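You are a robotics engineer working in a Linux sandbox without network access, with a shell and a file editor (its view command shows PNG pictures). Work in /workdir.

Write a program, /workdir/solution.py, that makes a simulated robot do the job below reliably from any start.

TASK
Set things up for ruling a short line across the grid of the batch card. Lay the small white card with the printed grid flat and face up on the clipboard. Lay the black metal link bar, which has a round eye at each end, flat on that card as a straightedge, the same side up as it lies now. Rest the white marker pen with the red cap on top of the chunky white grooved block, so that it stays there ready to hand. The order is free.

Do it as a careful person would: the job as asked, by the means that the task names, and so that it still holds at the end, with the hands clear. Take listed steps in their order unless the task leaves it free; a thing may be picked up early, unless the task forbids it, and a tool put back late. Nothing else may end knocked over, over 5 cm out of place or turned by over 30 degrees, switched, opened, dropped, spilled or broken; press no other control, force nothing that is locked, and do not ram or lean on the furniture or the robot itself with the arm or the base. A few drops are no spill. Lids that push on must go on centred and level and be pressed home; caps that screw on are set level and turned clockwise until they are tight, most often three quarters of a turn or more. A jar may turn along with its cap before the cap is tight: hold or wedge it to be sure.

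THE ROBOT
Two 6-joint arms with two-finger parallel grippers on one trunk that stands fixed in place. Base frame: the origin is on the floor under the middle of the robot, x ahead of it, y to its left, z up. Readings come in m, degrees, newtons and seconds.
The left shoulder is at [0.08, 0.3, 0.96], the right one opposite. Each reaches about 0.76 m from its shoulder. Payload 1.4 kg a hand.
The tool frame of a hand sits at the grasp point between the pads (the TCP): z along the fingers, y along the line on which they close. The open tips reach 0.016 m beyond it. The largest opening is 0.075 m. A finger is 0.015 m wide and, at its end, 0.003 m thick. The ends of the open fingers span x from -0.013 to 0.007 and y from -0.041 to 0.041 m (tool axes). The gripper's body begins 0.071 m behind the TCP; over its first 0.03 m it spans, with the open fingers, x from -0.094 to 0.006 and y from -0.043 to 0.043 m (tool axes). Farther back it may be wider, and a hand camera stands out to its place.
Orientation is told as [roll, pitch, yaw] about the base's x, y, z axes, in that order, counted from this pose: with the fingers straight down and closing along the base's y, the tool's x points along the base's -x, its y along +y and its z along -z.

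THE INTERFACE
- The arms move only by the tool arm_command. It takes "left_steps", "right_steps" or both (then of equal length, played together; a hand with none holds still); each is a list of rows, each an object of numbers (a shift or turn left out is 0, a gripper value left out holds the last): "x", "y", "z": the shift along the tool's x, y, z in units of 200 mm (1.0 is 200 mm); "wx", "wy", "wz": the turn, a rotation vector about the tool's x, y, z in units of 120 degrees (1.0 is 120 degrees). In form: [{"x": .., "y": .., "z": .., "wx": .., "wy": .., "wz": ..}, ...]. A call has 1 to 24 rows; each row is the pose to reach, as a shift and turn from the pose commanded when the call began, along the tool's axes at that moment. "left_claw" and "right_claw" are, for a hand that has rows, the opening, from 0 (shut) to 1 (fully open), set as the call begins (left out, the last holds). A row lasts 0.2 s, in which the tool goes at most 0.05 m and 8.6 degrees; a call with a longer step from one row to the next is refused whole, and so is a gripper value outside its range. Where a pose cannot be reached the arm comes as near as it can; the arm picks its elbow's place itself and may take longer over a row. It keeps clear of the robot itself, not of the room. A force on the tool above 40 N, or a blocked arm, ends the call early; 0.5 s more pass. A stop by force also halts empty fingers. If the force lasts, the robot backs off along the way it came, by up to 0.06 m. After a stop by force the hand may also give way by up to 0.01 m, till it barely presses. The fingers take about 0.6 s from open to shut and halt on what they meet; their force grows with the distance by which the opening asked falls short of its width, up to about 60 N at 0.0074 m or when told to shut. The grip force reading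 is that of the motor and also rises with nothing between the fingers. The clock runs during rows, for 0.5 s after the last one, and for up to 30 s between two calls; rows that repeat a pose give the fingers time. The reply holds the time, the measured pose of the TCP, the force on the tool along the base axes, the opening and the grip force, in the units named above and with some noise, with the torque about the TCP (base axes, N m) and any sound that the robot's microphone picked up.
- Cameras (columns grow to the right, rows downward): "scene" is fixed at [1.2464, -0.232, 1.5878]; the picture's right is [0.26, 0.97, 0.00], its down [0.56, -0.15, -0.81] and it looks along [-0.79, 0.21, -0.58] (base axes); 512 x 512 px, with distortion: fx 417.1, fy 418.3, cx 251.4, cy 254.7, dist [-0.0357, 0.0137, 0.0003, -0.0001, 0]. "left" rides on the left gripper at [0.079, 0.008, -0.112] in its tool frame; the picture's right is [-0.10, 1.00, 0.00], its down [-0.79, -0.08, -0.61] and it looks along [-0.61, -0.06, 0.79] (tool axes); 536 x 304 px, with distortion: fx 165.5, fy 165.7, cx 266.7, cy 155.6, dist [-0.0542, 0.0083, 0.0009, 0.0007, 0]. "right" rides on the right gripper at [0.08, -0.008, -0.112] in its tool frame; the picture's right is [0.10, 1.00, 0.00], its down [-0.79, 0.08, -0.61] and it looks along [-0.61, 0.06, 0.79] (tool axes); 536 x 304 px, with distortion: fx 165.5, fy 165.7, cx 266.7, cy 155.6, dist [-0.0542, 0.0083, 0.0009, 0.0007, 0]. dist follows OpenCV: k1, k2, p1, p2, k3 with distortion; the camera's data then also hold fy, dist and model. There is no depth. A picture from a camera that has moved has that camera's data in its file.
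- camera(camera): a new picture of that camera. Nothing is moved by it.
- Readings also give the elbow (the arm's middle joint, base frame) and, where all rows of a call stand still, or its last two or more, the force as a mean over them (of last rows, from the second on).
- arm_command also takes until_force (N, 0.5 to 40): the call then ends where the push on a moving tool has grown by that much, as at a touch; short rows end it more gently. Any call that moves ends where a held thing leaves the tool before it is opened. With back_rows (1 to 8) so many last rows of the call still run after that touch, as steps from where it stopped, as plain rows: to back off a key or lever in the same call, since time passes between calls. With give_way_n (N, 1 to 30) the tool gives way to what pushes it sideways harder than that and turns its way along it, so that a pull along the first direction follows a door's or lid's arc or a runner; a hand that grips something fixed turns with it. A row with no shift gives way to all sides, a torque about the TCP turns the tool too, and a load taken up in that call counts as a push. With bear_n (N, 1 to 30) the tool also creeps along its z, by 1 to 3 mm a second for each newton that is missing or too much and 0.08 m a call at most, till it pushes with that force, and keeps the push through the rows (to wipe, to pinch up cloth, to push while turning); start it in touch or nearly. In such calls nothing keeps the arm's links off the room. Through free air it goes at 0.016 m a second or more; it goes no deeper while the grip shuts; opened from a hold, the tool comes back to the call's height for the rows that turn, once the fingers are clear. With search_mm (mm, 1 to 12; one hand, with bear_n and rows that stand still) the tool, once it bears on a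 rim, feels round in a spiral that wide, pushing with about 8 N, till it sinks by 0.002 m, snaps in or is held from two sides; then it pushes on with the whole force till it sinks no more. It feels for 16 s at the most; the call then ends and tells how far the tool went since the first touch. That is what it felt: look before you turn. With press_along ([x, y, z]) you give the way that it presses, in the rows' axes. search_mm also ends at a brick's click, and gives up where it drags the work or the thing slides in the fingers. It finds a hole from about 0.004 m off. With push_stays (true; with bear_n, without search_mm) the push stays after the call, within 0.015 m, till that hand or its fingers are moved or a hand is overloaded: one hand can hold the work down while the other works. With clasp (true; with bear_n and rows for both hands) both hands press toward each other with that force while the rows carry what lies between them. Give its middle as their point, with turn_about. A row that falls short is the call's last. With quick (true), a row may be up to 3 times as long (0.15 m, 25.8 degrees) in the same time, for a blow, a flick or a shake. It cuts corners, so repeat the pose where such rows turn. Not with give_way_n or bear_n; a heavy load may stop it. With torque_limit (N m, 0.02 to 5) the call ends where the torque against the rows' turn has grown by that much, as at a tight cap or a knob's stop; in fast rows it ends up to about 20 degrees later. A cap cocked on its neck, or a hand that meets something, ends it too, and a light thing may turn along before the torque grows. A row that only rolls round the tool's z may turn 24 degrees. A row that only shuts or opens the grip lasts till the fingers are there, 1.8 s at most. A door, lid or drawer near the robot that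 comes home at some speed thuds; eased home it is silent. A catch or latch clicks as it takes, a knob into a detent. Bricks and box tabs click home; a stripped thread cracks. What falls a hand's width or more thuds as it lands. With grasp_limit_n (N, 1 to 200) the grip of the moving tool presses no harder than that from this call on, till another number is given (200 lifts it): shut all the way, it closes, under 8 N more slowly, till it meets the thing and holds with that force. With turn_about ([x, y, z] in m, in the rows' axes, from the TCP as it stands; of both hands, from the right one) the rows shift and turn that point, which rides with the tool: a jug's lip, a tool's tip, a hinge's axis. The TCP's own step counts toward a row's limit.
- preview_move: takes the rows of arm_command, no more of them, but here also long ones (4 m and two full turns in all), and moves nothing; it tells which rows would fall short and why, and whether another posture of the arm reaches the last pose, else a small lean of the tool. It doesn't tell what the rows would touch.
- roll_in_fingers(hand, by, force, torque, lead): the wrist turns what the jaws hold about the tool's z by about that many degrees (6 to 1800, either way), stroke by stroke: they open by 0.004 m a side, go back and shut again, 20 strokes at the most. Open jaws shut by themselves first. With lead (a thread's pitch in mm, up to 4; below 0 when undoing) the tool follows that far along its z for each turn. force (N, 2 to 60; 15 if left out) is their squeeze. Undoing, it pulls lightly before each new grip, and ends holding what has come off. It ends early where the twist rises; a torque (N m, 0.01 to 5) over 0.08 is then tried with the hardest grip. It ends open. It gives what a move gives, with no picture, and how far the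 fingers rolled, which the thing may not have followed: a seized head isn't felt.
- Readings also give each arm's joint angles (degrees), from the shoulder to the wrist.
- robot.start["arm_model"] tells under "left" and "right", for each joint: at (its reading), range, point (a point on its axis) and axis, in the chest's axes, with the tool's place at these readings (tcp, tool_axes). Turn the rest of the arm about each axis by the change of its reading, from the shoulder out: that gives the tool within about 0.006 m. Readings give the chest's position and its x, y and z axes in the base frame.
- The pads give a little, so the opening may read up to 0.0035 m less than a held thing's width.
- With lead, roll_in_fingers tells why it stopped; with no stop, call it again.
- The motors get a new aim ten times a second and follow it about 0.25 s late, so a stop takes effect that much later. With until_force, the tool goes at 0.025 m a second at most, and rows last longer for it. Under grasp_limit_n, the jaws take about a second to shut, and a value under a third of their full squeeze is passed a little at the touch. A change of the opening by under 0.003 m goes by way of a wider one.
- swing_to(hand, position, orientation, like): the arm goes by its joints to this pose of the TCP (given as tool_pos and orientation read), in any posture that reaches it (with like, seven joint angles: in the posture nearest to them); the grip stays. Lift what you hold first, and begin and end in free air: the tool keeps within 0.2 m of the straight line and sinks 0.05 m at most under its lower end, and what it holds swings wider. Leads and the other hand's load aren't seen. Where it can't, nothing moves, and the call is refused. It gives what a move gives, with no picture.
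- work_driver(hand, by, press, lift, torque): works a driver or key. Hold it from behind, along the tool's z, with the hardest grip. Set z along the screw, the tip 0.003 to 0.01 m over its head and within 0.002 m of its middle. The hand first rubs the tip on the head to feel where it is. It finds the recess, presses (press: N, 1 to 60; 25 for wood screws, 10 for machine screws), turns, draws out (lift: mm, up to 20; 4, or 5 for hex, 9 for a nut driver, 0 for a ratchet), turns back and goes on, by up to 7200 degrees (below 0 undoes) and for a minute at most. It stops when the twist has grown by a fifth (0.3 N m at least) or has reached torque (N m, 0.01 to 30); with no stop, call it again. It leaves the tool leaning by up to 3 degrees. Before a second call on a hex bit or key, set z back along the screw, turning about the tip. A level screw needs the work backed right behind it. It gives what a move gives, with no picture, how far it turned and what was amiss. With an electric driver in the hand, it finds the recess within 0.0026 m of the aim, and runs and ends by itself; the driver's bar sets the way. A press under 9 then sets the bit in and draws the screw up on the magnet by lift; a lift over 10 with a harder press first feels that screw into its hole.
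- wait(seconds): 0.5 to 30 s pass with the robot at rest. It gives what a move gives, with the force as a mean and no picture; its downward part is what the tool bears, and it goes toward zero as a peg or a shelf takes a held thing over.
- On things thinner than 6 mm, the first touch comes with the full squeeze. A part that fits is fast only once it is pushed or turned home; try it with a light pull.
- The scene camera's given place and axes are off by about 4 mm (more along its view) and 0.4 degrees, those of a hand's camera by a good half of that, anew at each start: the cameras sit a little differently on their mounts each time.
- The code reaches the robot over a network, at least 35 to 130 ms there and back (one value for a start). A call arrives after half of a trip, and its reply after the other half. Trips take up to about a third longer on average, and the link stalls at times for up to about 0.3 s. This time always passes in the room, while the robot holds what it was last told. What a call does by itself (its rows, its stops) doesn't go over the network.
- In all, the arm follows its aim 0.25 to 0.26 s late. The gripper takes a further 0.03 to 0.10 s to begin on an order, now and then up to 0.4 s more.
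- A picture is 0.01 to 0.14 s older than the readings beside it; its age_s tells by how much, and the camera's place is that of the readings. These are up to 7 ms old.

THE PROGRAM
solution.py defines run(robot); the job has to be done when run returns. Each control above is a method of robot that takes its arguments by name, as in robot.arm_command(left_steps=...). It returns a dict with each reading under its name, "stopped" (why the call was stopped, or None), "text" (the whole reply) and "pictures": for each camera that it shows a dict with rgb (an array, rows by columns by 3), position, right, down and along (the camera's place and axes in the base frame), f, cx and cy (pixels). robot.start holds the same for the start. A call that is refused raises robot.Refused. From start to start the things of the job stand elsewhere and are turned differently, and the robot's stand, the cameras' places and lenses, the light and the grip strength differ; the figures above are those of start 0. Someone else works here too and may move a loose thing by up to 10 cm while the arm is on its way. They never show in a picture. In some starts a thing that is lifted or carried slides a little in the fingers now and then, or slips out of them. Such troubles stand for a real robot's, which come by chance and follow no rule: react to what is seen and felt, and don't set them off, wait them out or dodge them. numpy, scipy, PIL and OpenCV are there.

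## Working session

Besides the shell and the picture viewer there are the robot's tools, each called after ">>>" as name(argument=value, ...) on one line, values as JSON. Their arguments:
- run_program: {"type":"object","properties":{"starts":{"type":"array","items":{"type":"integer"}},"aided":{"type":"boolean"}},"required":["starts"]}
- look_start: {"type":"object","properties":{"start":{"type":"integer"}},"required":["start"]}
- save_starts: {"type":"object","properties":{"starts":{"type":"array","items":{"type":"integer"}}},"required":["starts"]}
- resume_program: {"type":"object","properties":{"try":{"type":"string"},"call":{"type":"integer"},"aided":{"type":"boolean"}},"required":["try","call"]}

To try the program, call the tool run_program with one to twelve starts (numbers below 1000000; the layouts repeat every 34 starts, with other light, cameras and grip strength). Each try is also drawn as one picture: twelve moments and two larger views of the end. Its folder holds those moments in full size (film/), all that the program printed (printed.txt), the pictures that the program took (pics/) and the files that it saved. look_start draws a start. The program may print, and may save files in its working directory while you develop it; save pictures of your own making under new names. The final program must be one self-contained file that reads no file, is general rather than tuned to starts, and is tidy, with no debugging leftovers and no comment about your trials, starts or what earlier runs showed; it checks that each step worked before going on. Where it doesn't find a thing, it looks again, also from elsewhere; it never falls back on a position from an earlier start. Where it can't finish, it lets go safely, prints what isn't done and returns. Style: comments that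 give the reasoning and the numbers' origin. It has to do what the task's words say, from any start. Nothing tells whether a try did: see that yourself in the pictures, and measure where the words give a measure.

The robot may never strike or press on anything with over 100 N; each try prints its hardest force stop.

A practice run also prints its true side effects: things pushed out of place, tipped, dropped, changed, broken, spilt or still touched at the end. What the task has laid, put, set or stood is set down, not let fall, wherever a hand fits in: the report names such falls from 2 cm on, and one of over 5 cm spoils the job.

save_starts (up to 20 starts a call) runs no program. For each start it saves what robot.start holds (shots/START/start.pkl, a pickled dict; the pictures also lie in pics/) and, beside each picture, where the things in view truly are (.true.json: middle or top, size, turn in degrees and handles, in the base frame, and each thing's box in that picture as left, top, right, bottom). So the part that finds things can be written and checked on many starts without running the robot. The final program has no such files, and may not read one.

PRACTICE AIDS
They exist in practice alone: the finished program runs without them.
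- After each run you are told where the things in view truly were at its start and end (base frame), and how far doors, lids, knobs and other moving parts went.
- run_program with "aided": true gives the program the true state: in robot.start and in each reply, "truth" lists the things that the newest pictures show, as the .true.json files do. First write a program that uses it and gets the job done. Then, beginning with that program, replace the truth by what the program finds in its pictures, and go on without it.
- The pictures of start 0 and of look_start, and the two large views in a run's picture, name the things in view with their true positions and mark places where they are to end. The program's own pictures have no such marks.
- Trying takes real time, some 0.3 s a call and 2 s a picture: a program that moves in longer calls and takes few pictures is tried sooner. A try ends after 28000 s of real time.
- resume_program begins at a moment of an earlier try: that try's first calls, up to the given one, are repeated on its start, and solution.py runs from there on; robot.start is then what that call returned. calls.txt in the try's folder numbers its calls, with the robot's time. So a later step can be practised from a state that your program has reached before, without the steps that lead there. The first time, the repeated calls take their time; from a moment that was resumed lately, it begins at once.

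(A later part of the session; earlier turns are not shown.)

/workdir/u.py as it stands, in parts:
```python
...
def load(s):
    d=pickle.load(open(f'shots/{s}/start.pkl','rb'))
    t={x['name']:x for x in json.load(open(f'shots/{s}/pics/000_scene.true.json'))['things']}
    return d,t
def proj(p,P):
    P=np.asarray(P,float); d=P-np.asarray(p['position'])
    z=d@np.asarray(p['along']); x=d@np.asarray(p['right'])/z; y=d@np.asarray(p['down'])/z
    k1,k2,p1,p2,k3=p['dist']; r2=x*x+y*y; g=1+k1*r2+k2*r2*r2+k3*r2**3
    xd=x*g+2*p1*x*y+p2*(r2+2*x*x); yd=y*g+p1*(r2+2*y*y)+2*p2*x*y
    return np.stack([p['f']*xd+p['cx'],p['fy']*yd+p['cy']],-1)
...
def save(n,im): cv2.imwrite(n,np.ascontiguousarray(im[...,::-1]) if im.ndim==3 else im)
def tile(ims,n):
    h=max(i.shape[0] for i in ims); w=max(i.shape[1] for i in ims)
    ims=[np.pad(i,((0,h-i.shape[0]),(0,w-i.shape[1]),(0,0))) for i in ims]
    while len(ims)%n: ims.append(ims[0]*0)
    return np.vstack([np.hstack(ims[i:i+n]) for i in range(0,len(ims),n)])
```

>>> run_program(starts=[31], aided=true)

```text
start 31: the program ran to its end; ended at 5 s after 17 calls; force stops 0; side effects: none; picture: runs/003_start31/film.png
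truly, at the start (base frame, m): index card middle [0.538, -0.38, 0.901], turned -113.0 degrees; clipboard middle [0.586, -0.063, 0.91], turned 2.0 degrees; link arm middle [0.509, 0.327, 0.907], turned -23.0 degrees; marker pen middle [0.57, 0.25, 0.909], turned 0.0 degrees; white nest block middle [0.595, 0.154, 0.935], turned 0.0 degrees; black link arm bush middle [0.549, 0.31, 0.92], slid to 0.0 (shut 0.0, open 0.01); near fixture clamp middle [0.537, -0.587, 1.013], turned to 31.0 degrees (shut 0.0, open 95.0); near fixture swing stop middle [0.67, -0.463, 1.043], turned to -90.0 degrees (shut -90.0, open 0.0); red tag middle [0.443, -0.145, 0.879], turned 0.0 degrees; sensor lead middle [0.731, -0.55, 0.931]; purple nutrunner bit middle [0.496, -0.9, 0.889], turned to 0.0 degrees (shut 0.0, open 360.0); thin grey lead middle [0.744, 0.065, 0.906]; round sensor connector middle [0.685, -0.245, 0.907], turned 9.0 degrees
truly, at the end (base frame, m): index card middle [0.538, -0.38, 0.901], turned -113.0 degrees; clipboard middle [0.586, -0.063, 0.91], turned 2.0 degrees; link arm middle [0.509, 0.327, 0.907], turned -23.0 degrees; marker pen middle [0.57, 0.25, 0.909], turned 0.0 degrees; white nest block middle [0.595, 0.154, 0.935], turned 0.0 degrees; black link arm bush middle [0.549, 0.31, 0.92], slid to 0.0 (shut 0.0, open 0.01); red tag middle [0.443, -0.145, 0.879], turned 0.0 degrees; near fixture swing stop middle [0.67, -0.463, 1.043], turned to -90.0 degrees (shut -90.0, open 0.0); round sensor connector middle [0.685, -0.245, 0.907], turned 9.0 degrees; near fixture clamp middle [0.537, -0.587, 1.013], turned to 31.0 degrees (shut 0.0, open 95.0); thin grey lead middle [0.744, 0.065, 0.906]; sensor lead middle [0.731, -0.55, 0.931]; white plug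 middle [0.836, -0.209, 0.951], turned -5.0 degrees; second plywood jig middle [0.799, 0.62, 0.961], turned 0.0 degrees; black sensor bracket middle [0.867, -0.475, 1.003], turned 0.0 degrees; second sensor bracket middle [0.755, 0.679, 1.003], turned 0.0 degrees
truly, parts that move: black link arm bush slides from 0 (shut) to 10 (open) mm: 0 at the start, 0 to 0 on the way, 0 at the end; near fixture clamp turns from 0 (shut) to 95 (open) degrees: 31 at the start, 31 to 31 on the way, 31 at the end; near fixture swing stop turns from -90 (shut) to 0 (open) degrees: -90 at the start, -90 to -90 on the way, -90 at the end; purple nutrunner bit turns from 0 (shut) to 360 (open) degrees: 0 at the start, 0 to 0 on the way, 0 at the end
ol's z of: [120.0, -120.0]
right joints allow a turn about the tool's z of: [10.0, -80.0]
dict_keys(['stopped', 'text', 'time_s', 'left_tool_pos', 'left_orientation', 'left_ft_force', 'left_wrist_torque', 'left_width', 'left_finger_force', 'left_joint angles', 'left_elbow', 'left hand out of reach, approached as far as the arm can', 'right_tool_pos', 'right_orientation', 'right_ft_force', 'right_wrist_torque', 'right_width', 'right_finger_force', 'right_joint angles', 'right_elbow', 'right hand out of reach, approached as far as the arm can', "left joints allow a turn about the tool's z of", "right joints allow a turn about the tool's z of", 'chest position', 'chest axes', 'truth', 'pictures'])
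REFUSED swing_to it found no way there; nothing moved
>> camera {'camera': 'left'} ['left'] 1.07
taken
>> swing_to {'hand': 'left', 'position': [0.55, 0.15, 1.03], 'orientation': [0, -30, -10]} [] 1.33
time_s: 2.6
left_tool_pos: [0.5493, 0.1496, 1.0344]
left_orientation: [-0.3, -30.7, -10.2]
left_ft_force: [-11.0, 3.0, -6.0]
left_wrist_torque: [-0.01, -0.05, -0.06]
left_width: 0.0749
left_finger_force: 0.0
left_joint angles: [17.7, 43.6, 0.0, 33.6, 72.3, 93.6, 6.5]
left_elbow: [0.2527, 0.2395, 1.1524]
>> camera {'camera': 'left'} ['left'] 1.14
taken
REFUSED swing_to it found no way there; nothing moved
>> camera {'camera': 'left'} ['left'] 0.7
taken
REFUSED swing_to it found no way there; nothing moved
>> camera {'camera': 'left'} ['left'] 0.71
taken
>> swing_to {'hand': 'left', 'position': [0.55, 0.3, 0.97], 'orientation': [0, -30, 0]} [] 1.03
time_s: 4.1
left_tool_pos: [0.5513, 0.3, 0.967]
left_orientation: [0.1, -29.3, 0.4]
left_ft_force: [8.0, -0.3, 2.2]
left_wrist_torque: [0.02, 0.07, 0.08]
left_width: 0.0749
left_finger_force: 0.1
left_joint angles: [0.1, 32.1, 0.0, 68.4, 50.2, 90.3, 0.4]
left_elbow: [0.2199, 0.3025, 1.1829]
>> camera {'camera': 'left'} ['left'] 1.02
taken
REFUSED swing_to it found no way there; nothing moved
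>> camera {'camera': 'right'} ['right'] 0.78
taken
>> swing_to {'hand': 'right', 'position': [0.47, -0.33, 0.99], 'orientation': [0, -5, 0]} [] 0.85
time_s: 5.3
left_tool_pos: [0.55, 0.3014, 0.9654]
left_orientation: [0.1, -29.0, 0.5]
left_ft_force: [7.4, 0.7, 2.5]
left_wrist_torque: [0.04, 0.05, 0.04]
left_width: 0.0749
left_finger_force: 0.0
left_joint angles: [-0.1, 32.1, 0.0, 68.7, 50.2, 90.3, 0.4]
left_elbow: [0.2199, 0.3025, 1.1829]
>> camera {'camera': 'right'} ['right'] 1.24
taken
>> camera {'camera': 'scene'} ['scene'] 1.1
taken
```

```bash
cd /workdir; ls -R runs/003_start31; head -c 7000 runs/003_start31/printed.txt | cut -c1-600; python3 -c "
from u import *
L=pickle.load(open('runs/003_start31/log.pkl','rb'))
print(L[1][2]['text'])
ims=[cv2.resize(p['rgb'],None,fx=1.8,fy=1.8,interpolation=cv2.INTER_CUBIC) for n,k,r in L if n=='camera' for c,p in r['pictures'].items() if c!='scene']
save('v/a.png',tile([ims[i] for i in (0,1,4,5,6)],2))
"
```

```text
runs/003_start31:
calls.txt
film
film.png
log.pkl
pics
printed.txt
solution.py

runs/003_start31/film:
00_0s.png
01_0s.png
02_5s.png
03_5s.png
04_5s.png
05_5s.png
06_5s.png
07_5s.png
08_5s.png
09_5s.png
10_5s.png
11_5s.png

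runs/003_start31/pics:
000_left.json
000_left.png
000_right.json
000_right.png
000_scene.json
000_scene.png
004_left.json
004_left.png
006_left.json
006_left.png
008_left.json
008_left.png
010_left.json
010_left.png
012_left.json
012_left.png
014_right.json
014_right.png
017_right.json
017_right.png
018_scene.json
018_scene.png
/workdir/runs/003_start31 ['.link', 'solution.py', 'printed.txt', 'pics'] True ['Refused', '__class__', '__delattr__', '__dict__', '__dir__', '__doc__', '__eq__', '__firstlineno__', '__format__', '__ge__', '__getattr__', '__getattribute__', '__getstate__', '__gt__', '__hash__', '__init__', '__init_subclass__', '__le__', '__lt__', '__module__', '__ne__', '__new__', '__reduce__', '__reduce_ex__', '__repr__', '__setattr__', '__sizeof__', '__static_attributes__', '__str__', '__subclasshook__', '__weakref__', '_answer', '_n', 'start']
[{'name': 'index card', 'centre': [0.538, -0.38, 0.901], 'size': [0.127, 0.076, 0.002], 'yaw': -113.0, 'tilt': 0, 'foot_top_z': [0.9, 0.902]}, {'name': 'clipboard', 'centre': [0.586, -0.063, 0.91], 'size': [0.228, 0.32, 0.018], 'yaw': 2.0, 'tilt': 0, 'foot_top_z': [0.9, 0.919]}, {'name': 'link arm', 'centre': [0.509, 0.327, 0.907], 'size': [0.119, 0.032, 0.014], 'yaw': -23.0, 'tilt': 0, 'foot_top_z': [0.9, 0.914]}, {'name': 'marker pen', 'centre': [0.57, 0.25, 0.909], 'size': [0.135, 0.02, 0.018], 'yaw': 0.0, 'tilt': 0, 'foot_top_z': [0.9, 0.918]}, {'name': 'white nest block', 'centre': [0.595
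>> preview_move {'left_steps': [{'z': -0.5}, {'x': -3, 'z': -0.5}]} [] 0.51
left hand would fall short: row 2 (row 2: joint 4 at its end (1 is at the shoulder); short by 0.559 m and 0.0 degrees; no clear posture reaches the last pose from here)
>> arm_command {'left_steps': [{'z': -0.2}, {'z': -0.4}, {'z': -0.6000000000000001}, {'z': -0.8}, {'z': -1.0}], 'right_steps': [{'z': -0.2}, {'z': -0.4}, {'z': -0.6000000000000001}, {'z': -0.8}, {'z': -1.0}]} [] 1.57
time_s: 1.4
left_tool_pos: [0.3984, 0.3036, 1.0108]
left_orientation: [0.5, -0.8, 0.0]
left_ft_force: [-4.0, 0.2, -2.2]
left_wrist_torque: [0.01, -0.02, 0.07]
left_width: 0.0749
left_finger_force: 0.0
left_joint angles: [-0.3, 25.2, 0.0, 66.5, 87.5, 90.5, -0.3]
left_elbow: [0.1921, 0.3012, 1.2004]
left hand out of reach, approached as far as the arm can: row 4 (row 4: joint 4 at its end (1 is at the shoulder); short by 0.033 m and 0.0 degrees)
right hand out of reach, approached as far as the arm can: row 4 (row 4: joint 4 at its end (1 is at the shoulder); short by 0.04 m and 0.0 degrees)
left joints allow a turn about the tool's z of: [120.0, -120.0]
right joints allow a turn about the tool's z of: [10.0, -80.0]
dict_keys(['stopped', 'text', 'time_s', 'left_tool_pos', 'left_orientation', 'left_ft_force', 'left_wrist_torque', 'left_width', 'left_finger_force', 'left_joint angles', 'left_elbow', 'left hand out of reach, approached as far as the arm can', 'right_tool_pos', 'right_orientation', 'right_ft_force', 'right_wrist_torque', 'right_width', 'right_finger_force', 'right_joint angles', 'right_elbow', 'right hand out of reach, approached as far as the arm can', "left joints allow a turn about the tool's z of", "right joints allow a turn about the tool's z of", 'chest position', 'chest axes', 'truth',
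REFUSED swing_to it found no way there; nothing moved
>> camera {'camera': 'left'} ['left'] 1.07
taken
>> swing_to {'hand': 'left', 'position': [0.55, 0.15, 1.03], 'orientation': [0, -30, -10]} [] 1.33
time_s: 2.6
left_tool_pos: [0.5493, 0.1496, 1.0344]
left_orientation: [-0.3, -30.7, -10.2]
left_ft_force: [-11.0, 3.0, -6.0]
left_wrist_torque: [-0.01, -0.05, -0.06]
left_width: 0.0749
left_finger_force: 0.0
left_joint angles: [17.7, 43.6, 0.0, 33.6, 72.3, 93.6, 6.5]
left_elbow: [0.2527, 0.2395, 1.1524]
>> camera {'camera': 'left'} ['left'] 1.14
taken
REFUSED swing_to it found no way there; nothing moved
>> camera {'camera': 'left'} ['left'] 0.7
taken
REFUSED swing_to it found no way there; nothing moved
>> camera {'camera': 'left'} ['left'] 0.71
taken
>> swing_to {'hand': 'left', 'position': [0.55, 0.3, 0.97], 'orientation': [0, -30, 0]} [] 1.03
time_s: 4.1
left_tool_pos: [0.5513, 0.3, 0.967]
left_orientation: [0.1, -29.3, 0.4]
left_ft_force: [8.0, -0.3, 2.2]
left_wrist_torque: [0.02, 0.07, 0.08]
left_width: 0.0749
left_finger_force: 0.1
left_joint angles: [0.1, 32.1, 0.0, 68.4, 50.2, 90.3, 0.4]
left_elbow: [0.2199, 0.3025, 1.1829]
>> camera {'camera': 'left'} ['left'] 1.02
taken
REFUSED swing_to it found no way there; nothing moved
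>> camera {'camera': 'right'} ['right'] 0.78
taken
>> swing_to {'hand': 'right', 'position': [0.47, -0.33, 0.99], 'orientation': [0, -5, 0]} [] 0.85
time_s: 5.3
left_tool_pos: [0.55, 0.3014, 0.9654]
left_orientation: [0.1, -29.0, 0.5]
left_ft_force: [7.4, 0.7, 2.5]
left_wrist_torque: [0.04, 0.05, 0.04]
left_width: 0.0749
left_finger_force: 0.0
left_joint angles: [-0.1, 32.1, 0.0, 68.7, 50.2, 90.3, 0.4]
left_elbow: [0.2199, 0.3025, 1.1829]
>> camera {'camera': 'right'} ['right'] 1.24
taken
>> camera {'camera': 'scene'} ['scene'] 1.1
taken
time_s: 1.4
left_tool_pos: [0.3984, 0.3036, 1.0108]
left_orientation: [0.5, -0.8, 0.0]
left_ft_force: [-4.0, 0.2, -2.2]
left_wrist_torque: [0.01, -0.02, 0.07]
left_width: 0.0749
left_finger_force: 0.0
left_joint angles: [-0.3, 25.2, 0.0, 66.5, 87.5, 90.5, -0.3]
left_elbow: [0.1921, 0.3012, 1.2004]
left hand out of reach, approached as far as the arm can: row 4 (row 4: joint 4 at its end (1 is at the shoulder); short by 0.033 m and 0.0 degrees)
right_tool_pos: [0.3501, -0.5058, 1.0055]
right_orientation: [-0.8, -0.1, -0.3]
right_ft_force: [-1.9, 1.4, -2.8]
right_wrist_torque: [-0.04, -0.01, -0.08]
right_width: 0.075
right_finger_force: 0.0
right_joint angles: [-31.4, 27.9, 0.0, 63.8, 87.8, 90.6, -31.1]
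right_elbow: [0.1823, -0.3747, 1.1937]
right hand out of reach, approached as far as the arm can: row 4 (row 4: joint 4 at its end (1 is at the shoulder); short by 0.04 m and 0.0 degrees)
left joints allow a turn about the tool's z of: [120.0, -120.0]
right joints allow a turn about the tool's z of: [10.0, -80.0]
chest position: [-0.0001, 0.0001, 0.9601]
chest axes: [[1.0, 0.0, 0.0], [0.0, 1.0, 0.0], [0.0, 0.0, 1.0]]
```

View /workdir/v/a.png

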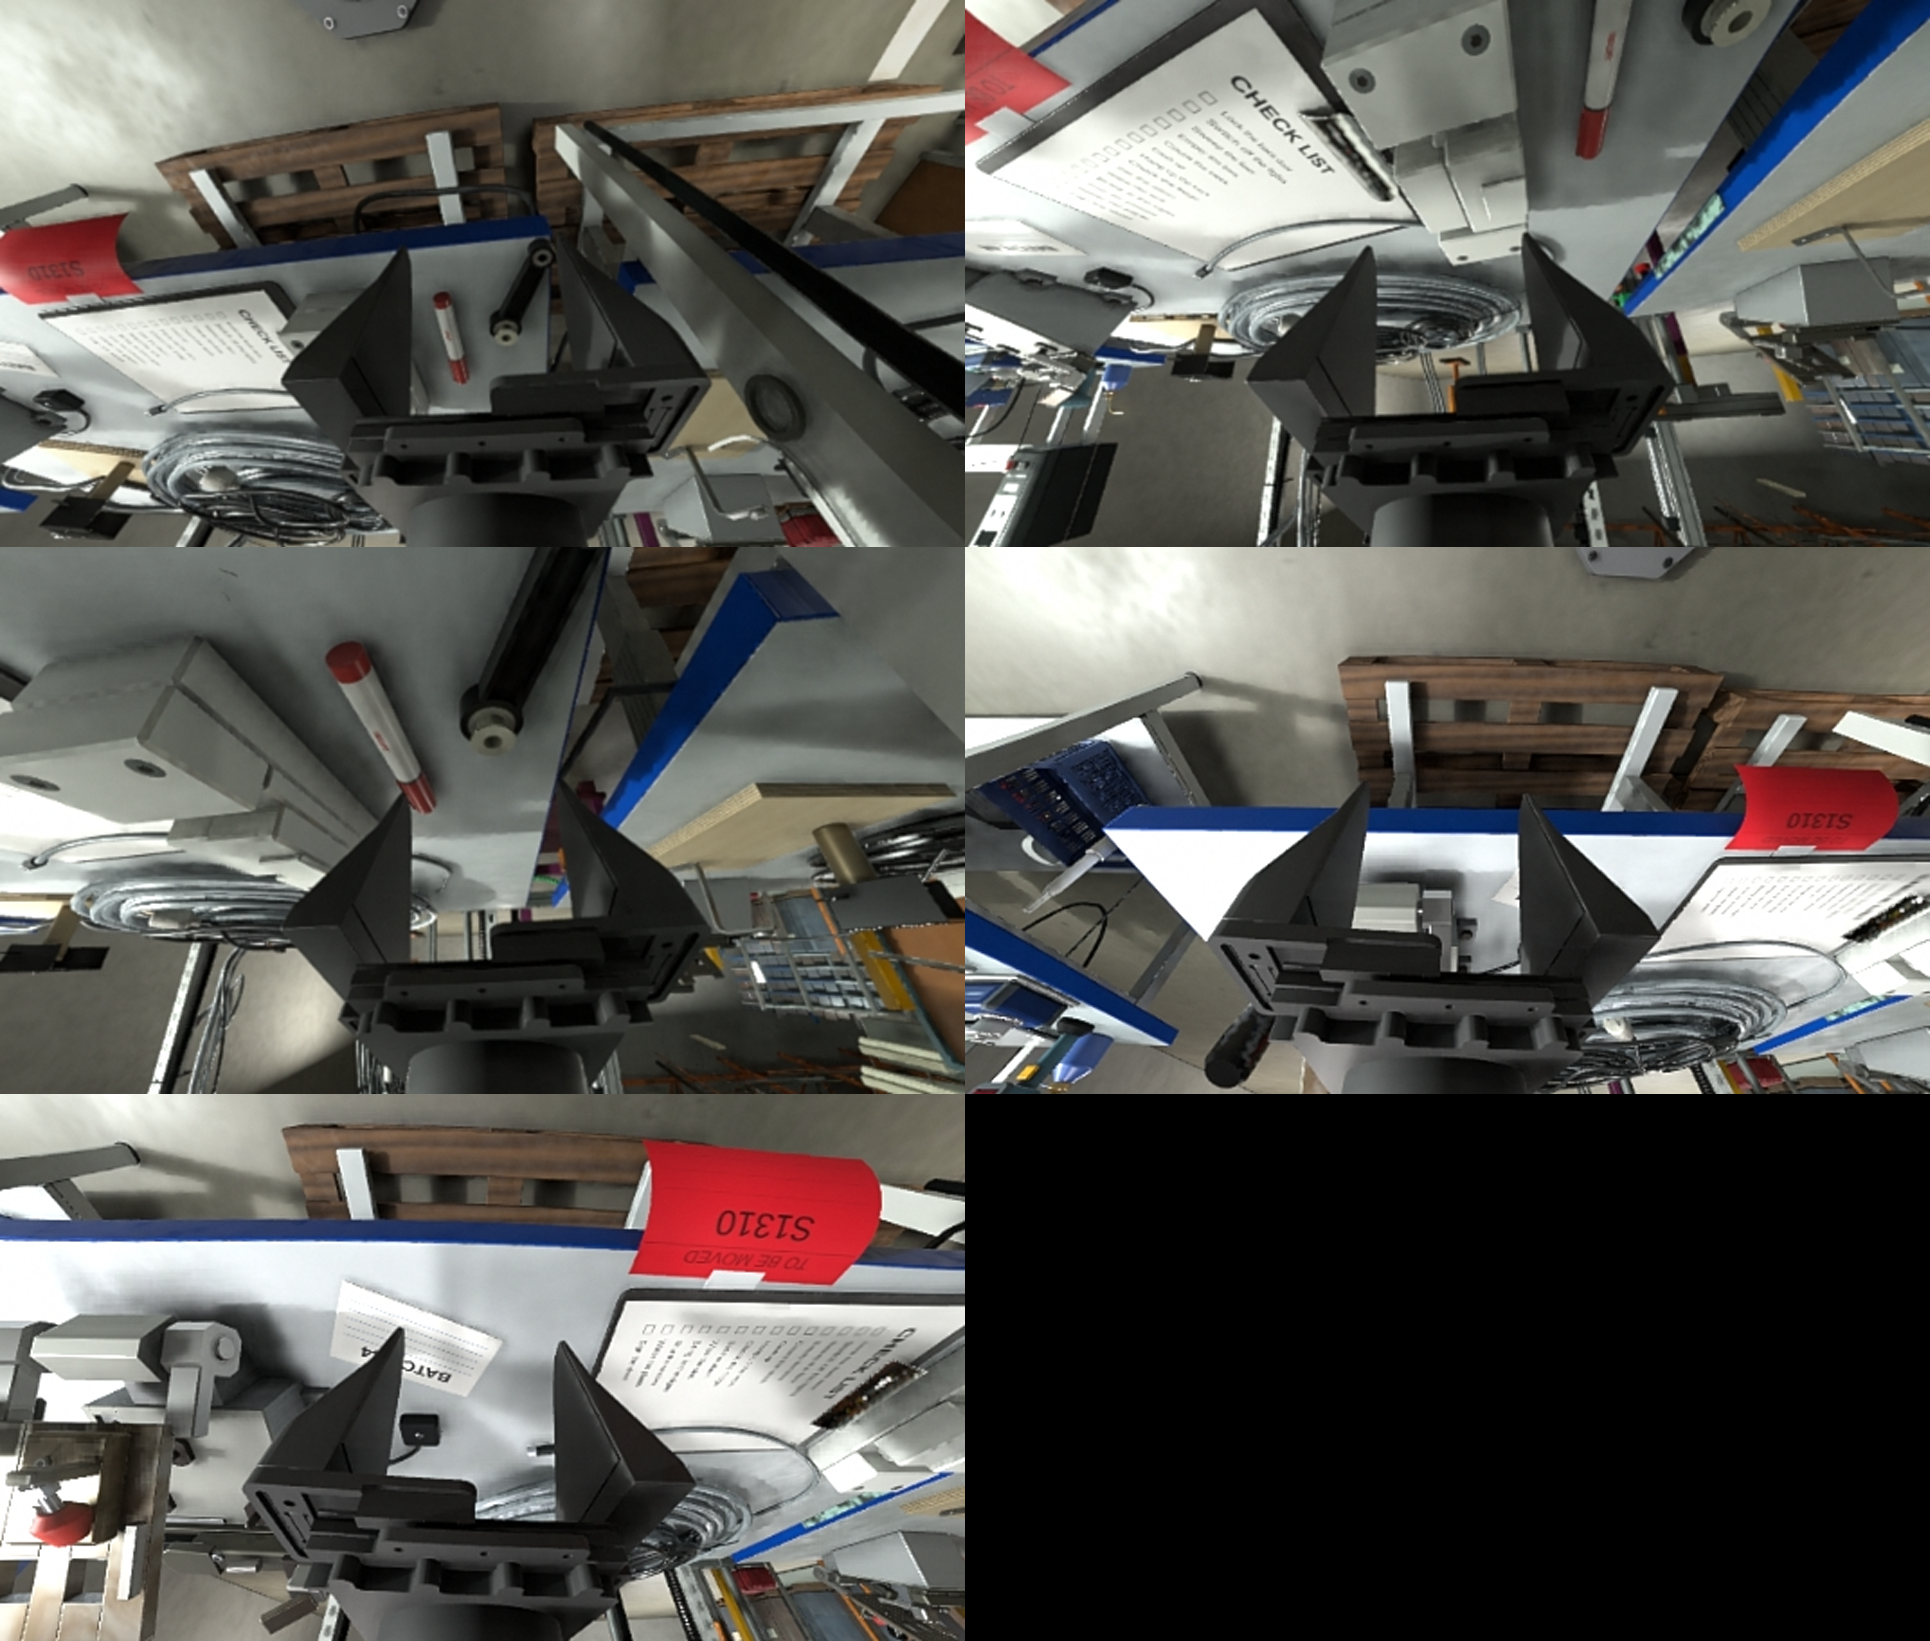

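```bash
cd /workdir; cat > k0.py <<'E'
from u import *
np.set_printoptions(precision=4,suppress=True)
rows=[]
for s in range(40):
    d,t=load(s)
    for h in('left','right'):
        m=d['arm_model'][h]; P=np.array(m['point']); A=np.array(m['axis']); q=np.array(m['at']); T=np.array(m['tool_axes']); tcp=np.array(m['tcp'])
        et=A[1]; er=np.cross(et,[0,0,1])
        u=P[3]-P[1]; f=P[4]-P[3]
        dd=np.cross(et,A[5]); dd*=np.sign(-dd[2])
        l5=(P[5]-P[4])@dd
        W=P[4]+l5*dd
        rows.append([np.linalg.norm(u),np.degrees(np.arctan2(u@er,u[2]))-q[1],np.linalg.norm(f),np.degrees(np.arctan2(f@er,f[2]))-q[1]-q[3],l5,np.degrees(np.arctan2(dd@er,dd[2]))%360-q[1]-q[3]-q[4],*(T@(tcp-W)),*(T@(P[6]-W))])
rows=np.array(rows); print(rows[::2].mean(0),rows[1::2].mean(0),rows.std(0),sep='\n')
ims=[]
for s in (31,3,5,9,10,19,24,14,22):
    d,t=load(s); p=d['pictures']['scene']; c=proj(p,t['white nest block']['centre'])
    M=np.array([[4,0,320-4*c[0]],[0,4,300-4*c[1]]]); ims.append(cv2.warpAffine(p['rgb'],M,(640,600),flags=cv2.INTER_CUBIC))
save('v/a.png',tile(ims,3))
E
python3 k0.py
```

```text
[  0.264    0.0005   0.2522 -13.7611   0.074    0.0004   0.044    0.
   0.1663   0.       0.       0.0353]
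[  0.264   -0.0015   0.2522 -13.762    0.074    0.0003   0.044   -0.
   0.1663  -0.      -0.       0.0353]
[0.     0.0068 0.     0.0088 0.     0.0048 0.     0.     0.     0.
 0.     0.    ]
```

View /workdir/v/a.png

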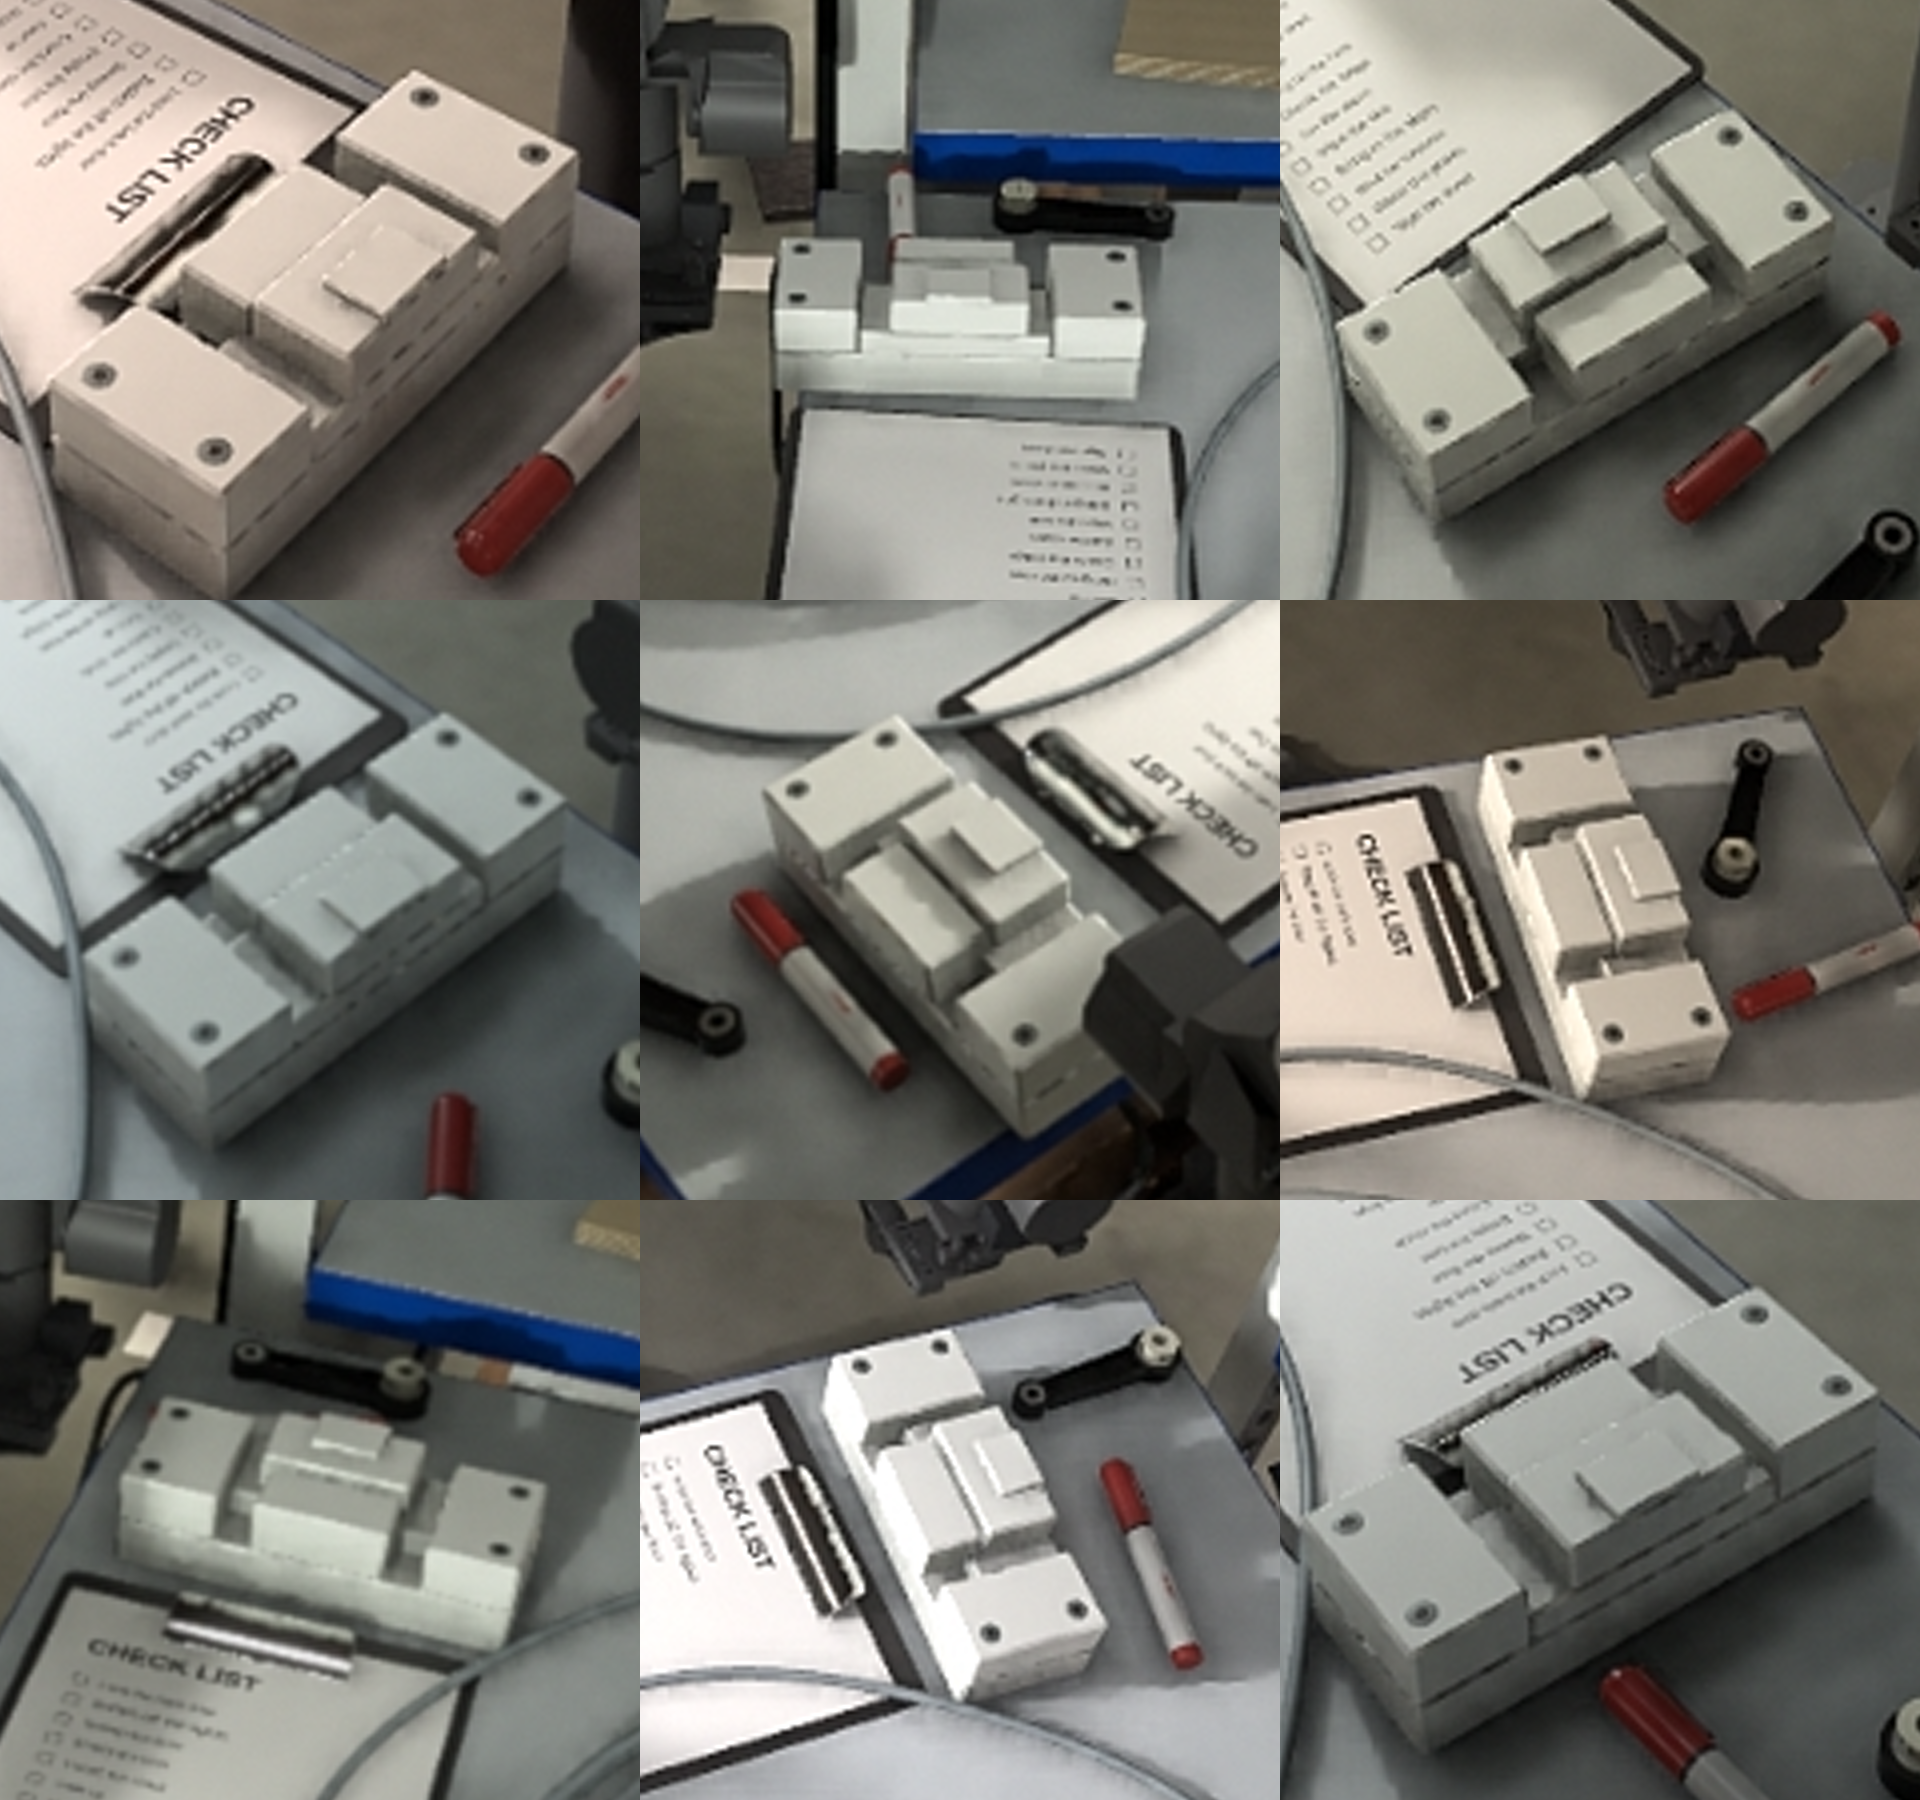

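>>> look_start(start=10)

```text
time_s: 0.0
left_tool_pos: [0.305, 0.2997, 0.8872]
left_orientation: [0.3, 0.1, -0.5]
left_ft_force: [0.0, -0.1, -0.2]
left_wrist_torque: [0.01, -0.04, -0.02]
left_width: 0.0749
left_finger_force: 0.1
left_joint angles: [0.3, 7.7, 0.0, 118.0, 54.4, 90.3, -0.2]
left_elbow: [0.1154, 0.3013, 1.2224]
right_tool_pos: [0.3968, -0.2972, 0.8844]
right_orientation: [0.4, 0.1, 0.5]
right_ft_force: [-1.2, 0.7, -0.4]
right_wrist_torque: [0.0, -0.01, 0.02]
right_width: 0.0749
right_finger_force: 0.1
right_joint angles: [0.3, 26.8, 0.0, 93.3, 60.0, 89.6, -0.2]
right_elbow: [0.1987, -0.2996, 1.1962]
chest position: [-0.0001, -0.0, 0.96]
chest axes: [[1.0, 0.0, 0.0], [0.0, 1.0, 0.0], [0.0, 0.0, 1.0]]
pictures: runs/004_start10/pics/000_scene.png, runs/004_start10/pics/000_right.png, runs/004_start10/pics/000_left.png
```

View /workdir/runs/004_start10/pics/000_scene.png

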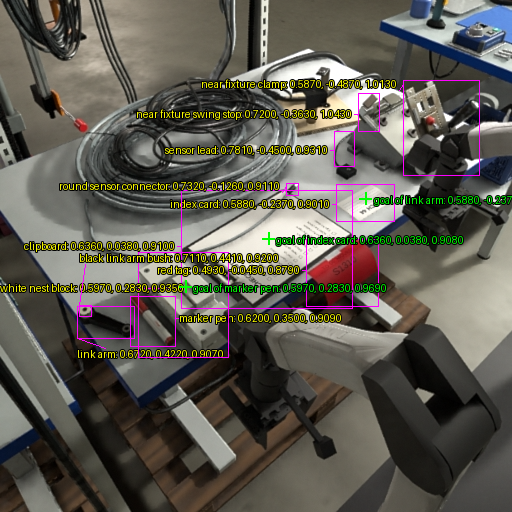

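```bash
cd /workdir; cat > b0.py <<'E'
from u import *
from scipy.optimize import least_squares
from scipy.spatial.transform import Rotation as Ro
np.set_printoptions(precision=4,suppress=True)
order=(31,3,5,9,10,19,24,14,22)
# block corners picked by hand in the zoomed tiles
names='H sx sy ex mx h1 h2 y2 px h3 py0 py1 y1 hg'.split()
x0=np.array([.055,.093,.026,.06,.04,.055,.063,0,.018,.071,.014,.038,-.04,.035])
def pts(v):
    H,sx,sy,ex,mx,h1,h2,y2,px,h3,py0,py1,y1,hg=v; L,W=.107,.04
    return {31:[((sx,-sy,H),(99,374)),((sx,sy,H),(215,450)),((-sx,-sy,H),(425,96)),((-sx,sy,H),(534,153)),((L,W,H),(223,497)),((L,W,0),(228,597)),((L,-W,H),(50,385)),((ex,W,H),(307,410)),((ex,-W,H),(135,306)),((-L,W,H),(578,152)),((-L,-W,H),(411,70)),((-ex,W,H),(509,225)),((-ex,-W,H),(335,135)),((mx,y1,h1),(181,265)),((-mx,y1,h1),(303,164)),((mx,y2,h2),(255,298)),((mx,W,h2),(352,362)),((-mx,W,h2),(476,234)),((-mx,y2,h2),(386,184)),((px,py0,h3),(324,276)),((px,py1,h3),(380,312))],
    5:[((sx,-sy,H),(1729-1280,136)),((sx,sy,H),(1797-1280,211)),((-sx,-sy,H),(1377-1280,330)),((-sx,sy,H),(1437-1280,419)),((-L,W,H),(1433-1280,463)),((-ex,W,H),(1530-1280,398)),((-ex,-W,H),(1438-1280,271)),((-mx,-y1*-1,h1),(0,0)),((-px,py0,h3),(0,0))][:4],
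    10:[((-sx,-sy,H),(796-640,790-600)),((-sx,sy,H),(885-640,738-600)),((sx,-sy,H),(1024-640,1034-600)),((-L,-W,H),(763-640,790-600)),((-L,W,H),(895-640,715-600)),((-ex,W,H),(953-640,772-600)),((-ex,-W,H),(817-640,850-600)),((L,-W,H),(1020-640,1076-600)),((L,-W,0),(1024-640,1140-600)),((ex,-W,H),(955-640,1001-600)),((-mx,y1,h1),(843-640,877-600)),((mx,y1,h1),(927-640,968-600)),((-mx,y2,h2),(900-640,824-600)),((mx,y2,h2),(992-640,922-600)),((mx,W,h2),(1069-640,877-600)),((-mx,W,h2),(972-640,782-600)),((-px,py0,h3),(947-640,828-600)),((px,py0,h3),(989-640,871-600)),((px,py1,h3),(1039-640,843-600))]}
D={s:load(s) for s in (31,5,10)}
def res(x):
    out=[]
    for i,(s,L) in enumerate(pts(x[:14]).items()):
        if s==5: continue
        d,t=D[s]; p=d['pictures']['scene']; b=t['white nest block']; c=proj(p,b['centre'])
        e=x[14+3*i:17+3*i]
        R=Ro.from_euler('z',np.radians(b['yaw'])+e[2]).as_matrix()
        for P,uv in L:
            w=R@np.array(P)+[b['centre'][0]+e[0],b['centre'][1]+e[1],.9]
            out+=list((proj(p,w)-c)*4+[320,300]-uv)
    return np.array(out)
r=least_squares(res,np.r_[x0,np.zeros(9)],loss='soft_l1')
print(dict(zip(names,r.x.round(4))),r.x[14:],r.fun.round(0))
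E
python3 b0.py
```

```text
{'H': np.float64(0.052), 'sx': np.float64(0.0953), 'sy': np.float64(0.0262), 'ex': np.float64(0.0581), 'mx': np.float64(0.0378), 'h1': np.float64(0.0511), 'h2': np.float64(0.0603), 'y2': np.float64(-0.0031), 'px': np.float64(0.0178), 'h3': np.float64(0.0653), 'py0': np.float64(0.0114), 'py1': np.float64(0.0385), 'y1': np.float64(-0.039), 'hg': np.float64(0.0515)} [-0.0043 -0.0004  0.0089 -0.0221 -0.0086 -0.      0.0003  0.0024 -0.0045] [-1.  4. -0.  5. -3.  1. -2.  1.  1.  1. -4.  0. -4. -6.  9. -2.  5. -7.
  1.  2. -0. -2. -1. -2.  2. -4. -2.  5.  4. -3.  1.  1.  1. -5.  2.  2.
 -3.  1. -1. -0.  5. -0.  2.  1.  2.  3.  2.  5. -2.  1.  2.  0. -1. -3.
 -3. -1. -3. -3.  1. -3. -3.  1. -4. -2.  2.  6.  0.  1. -0. -1. -2. -3.
  2. -0.  1. -0.  2.  1. -1.  1.]
```

```bash
cd /workdir; cat > kin.py <<'E'
import numpy as np
from scipy.spatial.transform import Rotation as Ro
DOWN=np.diag([-1.,1,-1])
def rot(ax,d): return Ro.from_euler(ax,d,degrees=True).as_matrix()
def frame(az,tilt,roll=0): return rot('z',az)@rot('y',-tilt)@DOWN@rot('z',roll)
def rpy(R): return Ro.from_matrix(R@DOWN).as_euler('xyz',degrees=True)
def from_rpy(o): return rot('xyz',o)@DOWN
def ik(hand,p,R):
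    sg=1 if hand=='left' else -1
    W=np.asarray(p)-0.1663*R[:,2]-0.044*R[:,0]-[0.06,0.3*sg,0.96]
    az=np.arctan2(W[1],W[0]); er=np.array([np.cos(az),np.sin(az),0]); et=np.array([-er[1],er[0],0])
    z=R[:,2]; side=np.arcsin(np.clip(z@et,-1,1)); s=np.arctan2(z@er,z[2])%(2*np.pi)
    r=W@er-0.02-0.074*np.sin(s); h=W[2]-0.074*np.cos(s); D=np.hypot(r,h)
    c=(D*D-.264**2-.2522**2)/(2*.264*.2522)
    b=np.arccos(np.clip(c,-1,1))
    q2=np.arctan2(r,h)-np.arctan2(.2522*np.sin(b),.264+.2522*np.cos(b))
    q4=b+np.radians(13.76); q5=s-q2-q4
    a6=-np.cos(s)*er+np.array([0,0,np.sin(s)])
    q7=np.arctan2(R[:,1]@a6,-R[:,0]@a6)
    return np.degrees([az,q2,q4,q5,side,q7]),.5162-D
def ok(hand,p,R,m=3,sl=.003):
    q,s=ik(hand,p,R)
    return s>sl and q[2]<175-m and abs(q[3])<88-m and abs(q[4])<88-m and abs(q[5])<118-m
E
cat > t.py <<'E'
from kin import *
from u import *
np.set_printoptions(precision=3,suppress=True,linewidth=200)
print(ik('left',[0.5493, 0.1496, 1.0344],from_rpy([-0.3, -30.7, -10.2])),'17.7, 43.6, 0.0, 33.6, 72.3, 93.6, 6.5')
print(ik('right',[0.3555, -0.5077, 0.8894],from_rpy([-0.8, -0.9, -0.1])),'-31.4, 29.0, 0.0, 88.5, 61.2, 90.2, -31.3')
def rng(hand,y,z,R):
    xs=[x for x in np.arange(.3,.85,.005) if ok(hand,[x,y,z],R)]
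    return f'{xs[0]:.2f}-{xs[-1]:.3f}' if xs else '    -     '
for z in (.912,.97,1.0,1.05,1.1,1.15):
    print(z,[(t,rng('left',.3,z,frame(0,t))) for t in (0,10,20,30,40,45,50,60)])
print('roll 90')
for z in (.912,.97,1.0,1.05,1.1,1.15):
    print(z,[(t,rng('left',.3,z,frame(0,t,90))) for t in (0,10,20,30,40,50,60,70)])
print('az')
for az in (0,15,30,45,60,75,90,105,120):
    print(az,[(t,rng('left',.33,.912,frame(az,t))[5:]) for t in (-45,-30,-15,0,15,30,45)])
print('pinch')
for t in (55,60,65,70,75):
    print(t,[(az,rng('right',-.32,.905,frame(az,t,90))) for az in (-60,-40,-20,0,20,40,60)])
print('lay')
for t in (35,45,55,65):
    print(t,[(az,rng('right',0,.93,frame(az,t,90))) for az in (-40,-20,0,20,40,60,80,100)])
ims=[]
for s in (3,4,37,0,19,33):
    d,t=load(s); p=d['pictures']['scene']; o=np.array(t['red tag']['centre'])-[.493,-.095,.879]
    c=proj(p,np.array([.53,.5,1.0])+o)
    M=np.array([[2.5,0,320-2.5*c[0]],[0,2.5,300-2.5*c[1]]]); ims.append(cv2.warpAffine(p['rgb'],M,(640,600),flags=cv2.INTER_CUBIC))
for s in (4,1,30):
    d,t=load(s); p=d['pictures']['scene']; o=np.array(t['red tag']['centre'])-[.493,-.095,.879]
    c=proj(p,np.array([.63,-.48,.97])+o)
    M=np.array([[2.5,0,320-2.5*c[0]],[0,2.5,300-2.5*c[1]]]); ims.append(cv2.warpAffine(p['rgb'],M,(640,600),flags=cv2.INTER_CUBIC))
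save('v/a.png',tile(ims,3))
E
python3 t.py
```

```text
(array([-17.675,  43.424,  34.006,  72.051,   3.51 ,  -6.435]), np.float64(0.008031702523062734)) 17.7, 43.6, 0.0, 33.6, 72.3, 93.6, 6.5
(array([-31.377,  29.055,  88.571,  61.19 ,  -0.217, -31.273]), np.float64(0.1060898560422674)) -31.4, 29.0, 0.0, 88.5, 61.2, 90.2, -31.3
0.912 [(0, '0.30-0.495'), (10, '0.30-0.550'), (20, '0.30-0.595'), (30, '0.30-0.640'), (40, '0.30-0.685'), (45, '0.30-0.705'), (50, '0.30-0.725'), (60, '0.30-0.765')]
0.97 [(0, '0.30-0.440'), (10, '0.30-0.515'), (20, '0.30-0.565'), (30, '0.30-0.615'), (40, '0.30-0.660'), (45, '0.30-0.685'), (50, '0.30-0.705'), (60, '0.30-0.750')]
1.0 [(0, '0.30-0.390'), (10, '0.30-0.485'), (20, '0.30-0.550'), (30, '0.30-0.595'), (40, '0.30-0.645'), (45, '0.30-0.670'), (50, '0.30-0.695'), (60, '0.30-0.735')]
1.05 [(0, '    -     '), (10, '0.30-0.390'), (20, '0.30-0.500'), (30, '0.30-0.560'), (40, '0.30-0.615'), (45, '0.30-0.640'), (50, '0.30-0.665'), (60, '0.30-0.715')]
1.1 [(0, '    -     '), (10, '    -     '), (20, '0.30-0.390'), (30, '0.30-0.515'), (40, '0.30-0.570'), (45, '0.30-0.600'), (50, '0.30-0.630'), (60, '0.30-0.680')]
1.15 [(0, '    -     '), (10, '    -     '), (20, '    -     '), (30, '0.33-0.385'), (40, '0.30-0.515'), (45, '0.30-0.550'), (50, '0.30-0.580'), (60, '0.30-0.640')]
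roll 90
0.912 [(0, '0.30-0.540'), (10, '0.30-0.595'), (20, '0.30-0.640'), (30, '0.30-0.685'), (40, '0.30-0.725'), (50, '0.30-0.760'), (60, '0.35-0.790'), (70, '0.40-0.815')]
0.97 [(0, '0.30-0.480'), (10, '0.30-0.560'), (20, '0.30-0.615'), (30, '0.30-0.660'), (40, '0.30-0.705'), (50, '0.30-0.745'), (60, '0.30-0.780'), (70, '0.33-0.805')]
1.0 [(0, '0.30-0.430'), (10, '0.30-0.535'), (20, '0.30-0.595'), (30, '0.30-0.645'), (40, '0.30-0.690'), (50, '0.30-0.735'), (60, '0.30-0.770'), (70, '0.30-0.800')]
1.05 [(0, '    -     '), (10, '0.30-0.450'), (20, '0.30-0.555'), (30, '0.30-0.615'), (40, '0.30-0.665'), (50, '0.30-0.710'), (60, '0.30-0.750'), (70, '0.30-0.785')]
1.1 [(0, '    -     '), (10, '    -     '), (20, '0.30-0.475'), (30, '0.30-0.570'), (40, '0.30-0.630'), (50, '0.30-0.680'), (60, '0.30-0.725'), (70, '0.30-0.765')]
1.15 [(0, '    -     '), (10, '    -     '), (20, '    -     '), (30, '0.30-0.500'), (40, '0.30-0.580'), (50, '0.30-0.640'), (60, '0.30-0.690'), (70, '0.30-0.735')]
az
0 [(-45, '     '), (-30, '     '), (-15, '0.395'), (0, '0.495'), (15, '0.570'), (30, '0.640'), (45, '0.705')]
15 [(-45, '     '), (-30, '     '), (-15, '0.395'), (0, '0.495'), (15, '0.570'), (30, '0.635'), (45, '0.700')]
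30 [(-45, '     '), (-30, '     '), (-15, '0.405'), (0, '0.500'), (15, '0.570'), (30, '0.630'), (45, '0.690')]
45 [(-45, '     '), (-30, '0.325'), (-15, '0.425'), (0, '0.505'), (15, '0.565'), (30, '0.615'), (45, '0.665')]
60 [(-45, '     '), (-30, '0.370'), (-15, '0.455'), (0, '0.515'), (15, '0.560'), (30, '0.595'), (45, '0.630')]
75 [(-45, '0.345'), (-30, '0.435'), (-15, '0.485'), (0, '0.525'), (15, '0.555'), (30, '0.575'), (45, '0.590')]
90 [(-45, '0.465'), (-30, '0.505'), (-15, '0.525'), (0, '0.535'), (15, '0.540'), (30, '0.535'), (45, '0.525')]
105 [(-45, '0.575'), (-30, '0.575'), (-15, '0.565'), (0, '0.545'), (15, '0.525'), (30, '0.485'), (45, '     ')]
120 [(-45, '0.645'), (-30, '0.625'), (-15, '0.600'), (0, '0.560'), (15, '0.350'), (30, '     '), (45, '     ')]
pinch
55 [(-60, '    -     '), (-40, '    -     '), (-20, '0.34-0.785'), (0, '0.30-0.775'), (20, '0.30-0.745'), (40, '0.30-0.685'), (60, '0.30-0.605')]
60 [(-60, '    -     '), (-40, '    -     '), (-20, '0.37-0.800'), (0, '0.35-0.790'), (20, '0.30-0.755'), (40, '0.30-0.700'), (60, '0.30-0.615')]
65 [(-60, '    -     '), (-40, '0.52-0.790'), (-20, '0.39-0.810'), (0, '0.37-0.805'), (20, '0.30-0.770'), (40, '0.30-0.710'), (60, '0.30-0.625')]
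70 [(-60, '    -     '), (-40, '0.40-0.800'), (-20, '0.41-0.820'), (0, '0.39-0.810'), (20, '0.30-0.780'), (40, '0.30-0.725'), (60, '0.30-0.635')]
75 [(-60, '    -     '), (-40, '0.39-0.810'), (-20, '0.42-0.830'), (0, '0.40-0.820'), (20, '0.34-0.785'), (40, '0.30-0.730'), (60, '0.30-0.645')]
lay
35 [(-40, '    -     '), (-20, '    -     '), (0, '0.61-0.630'), (20, '0.33-0.630'), (40, '0.30-0.610'), (60, '0.30-0.570'), (80, '0.30-0.520'), (100, '0.30-0.465')]
45 [(-40, '    -     '), (-20, '    -     '), (0, '0.57-0.675'), (20, '0.32-0.675'), (40, '0.30-0.650'), (60, '0.30-0.605'), (80, '0.30-0.545'), (100, '0.30-0.480')]
55 [(-40, '    -     '), (-20, '    -     '), (0, '0.52-0.715'), (20, '0.30-0.715'), (40, '0.30-0.685'), (60, '0.30-0.640'), (80, '0.30-0.570'), (100, '0.30-0.490')]
65 [(-40, '    -     '), (-20, '    -     '), (0, '0.45-0.745'), (20, '0.30-0.740'), (40, '0.30-0.715'), (60, '0.30-0.665'), (80, '0.30-0.595'), (100, '0.30-0.505')]
```

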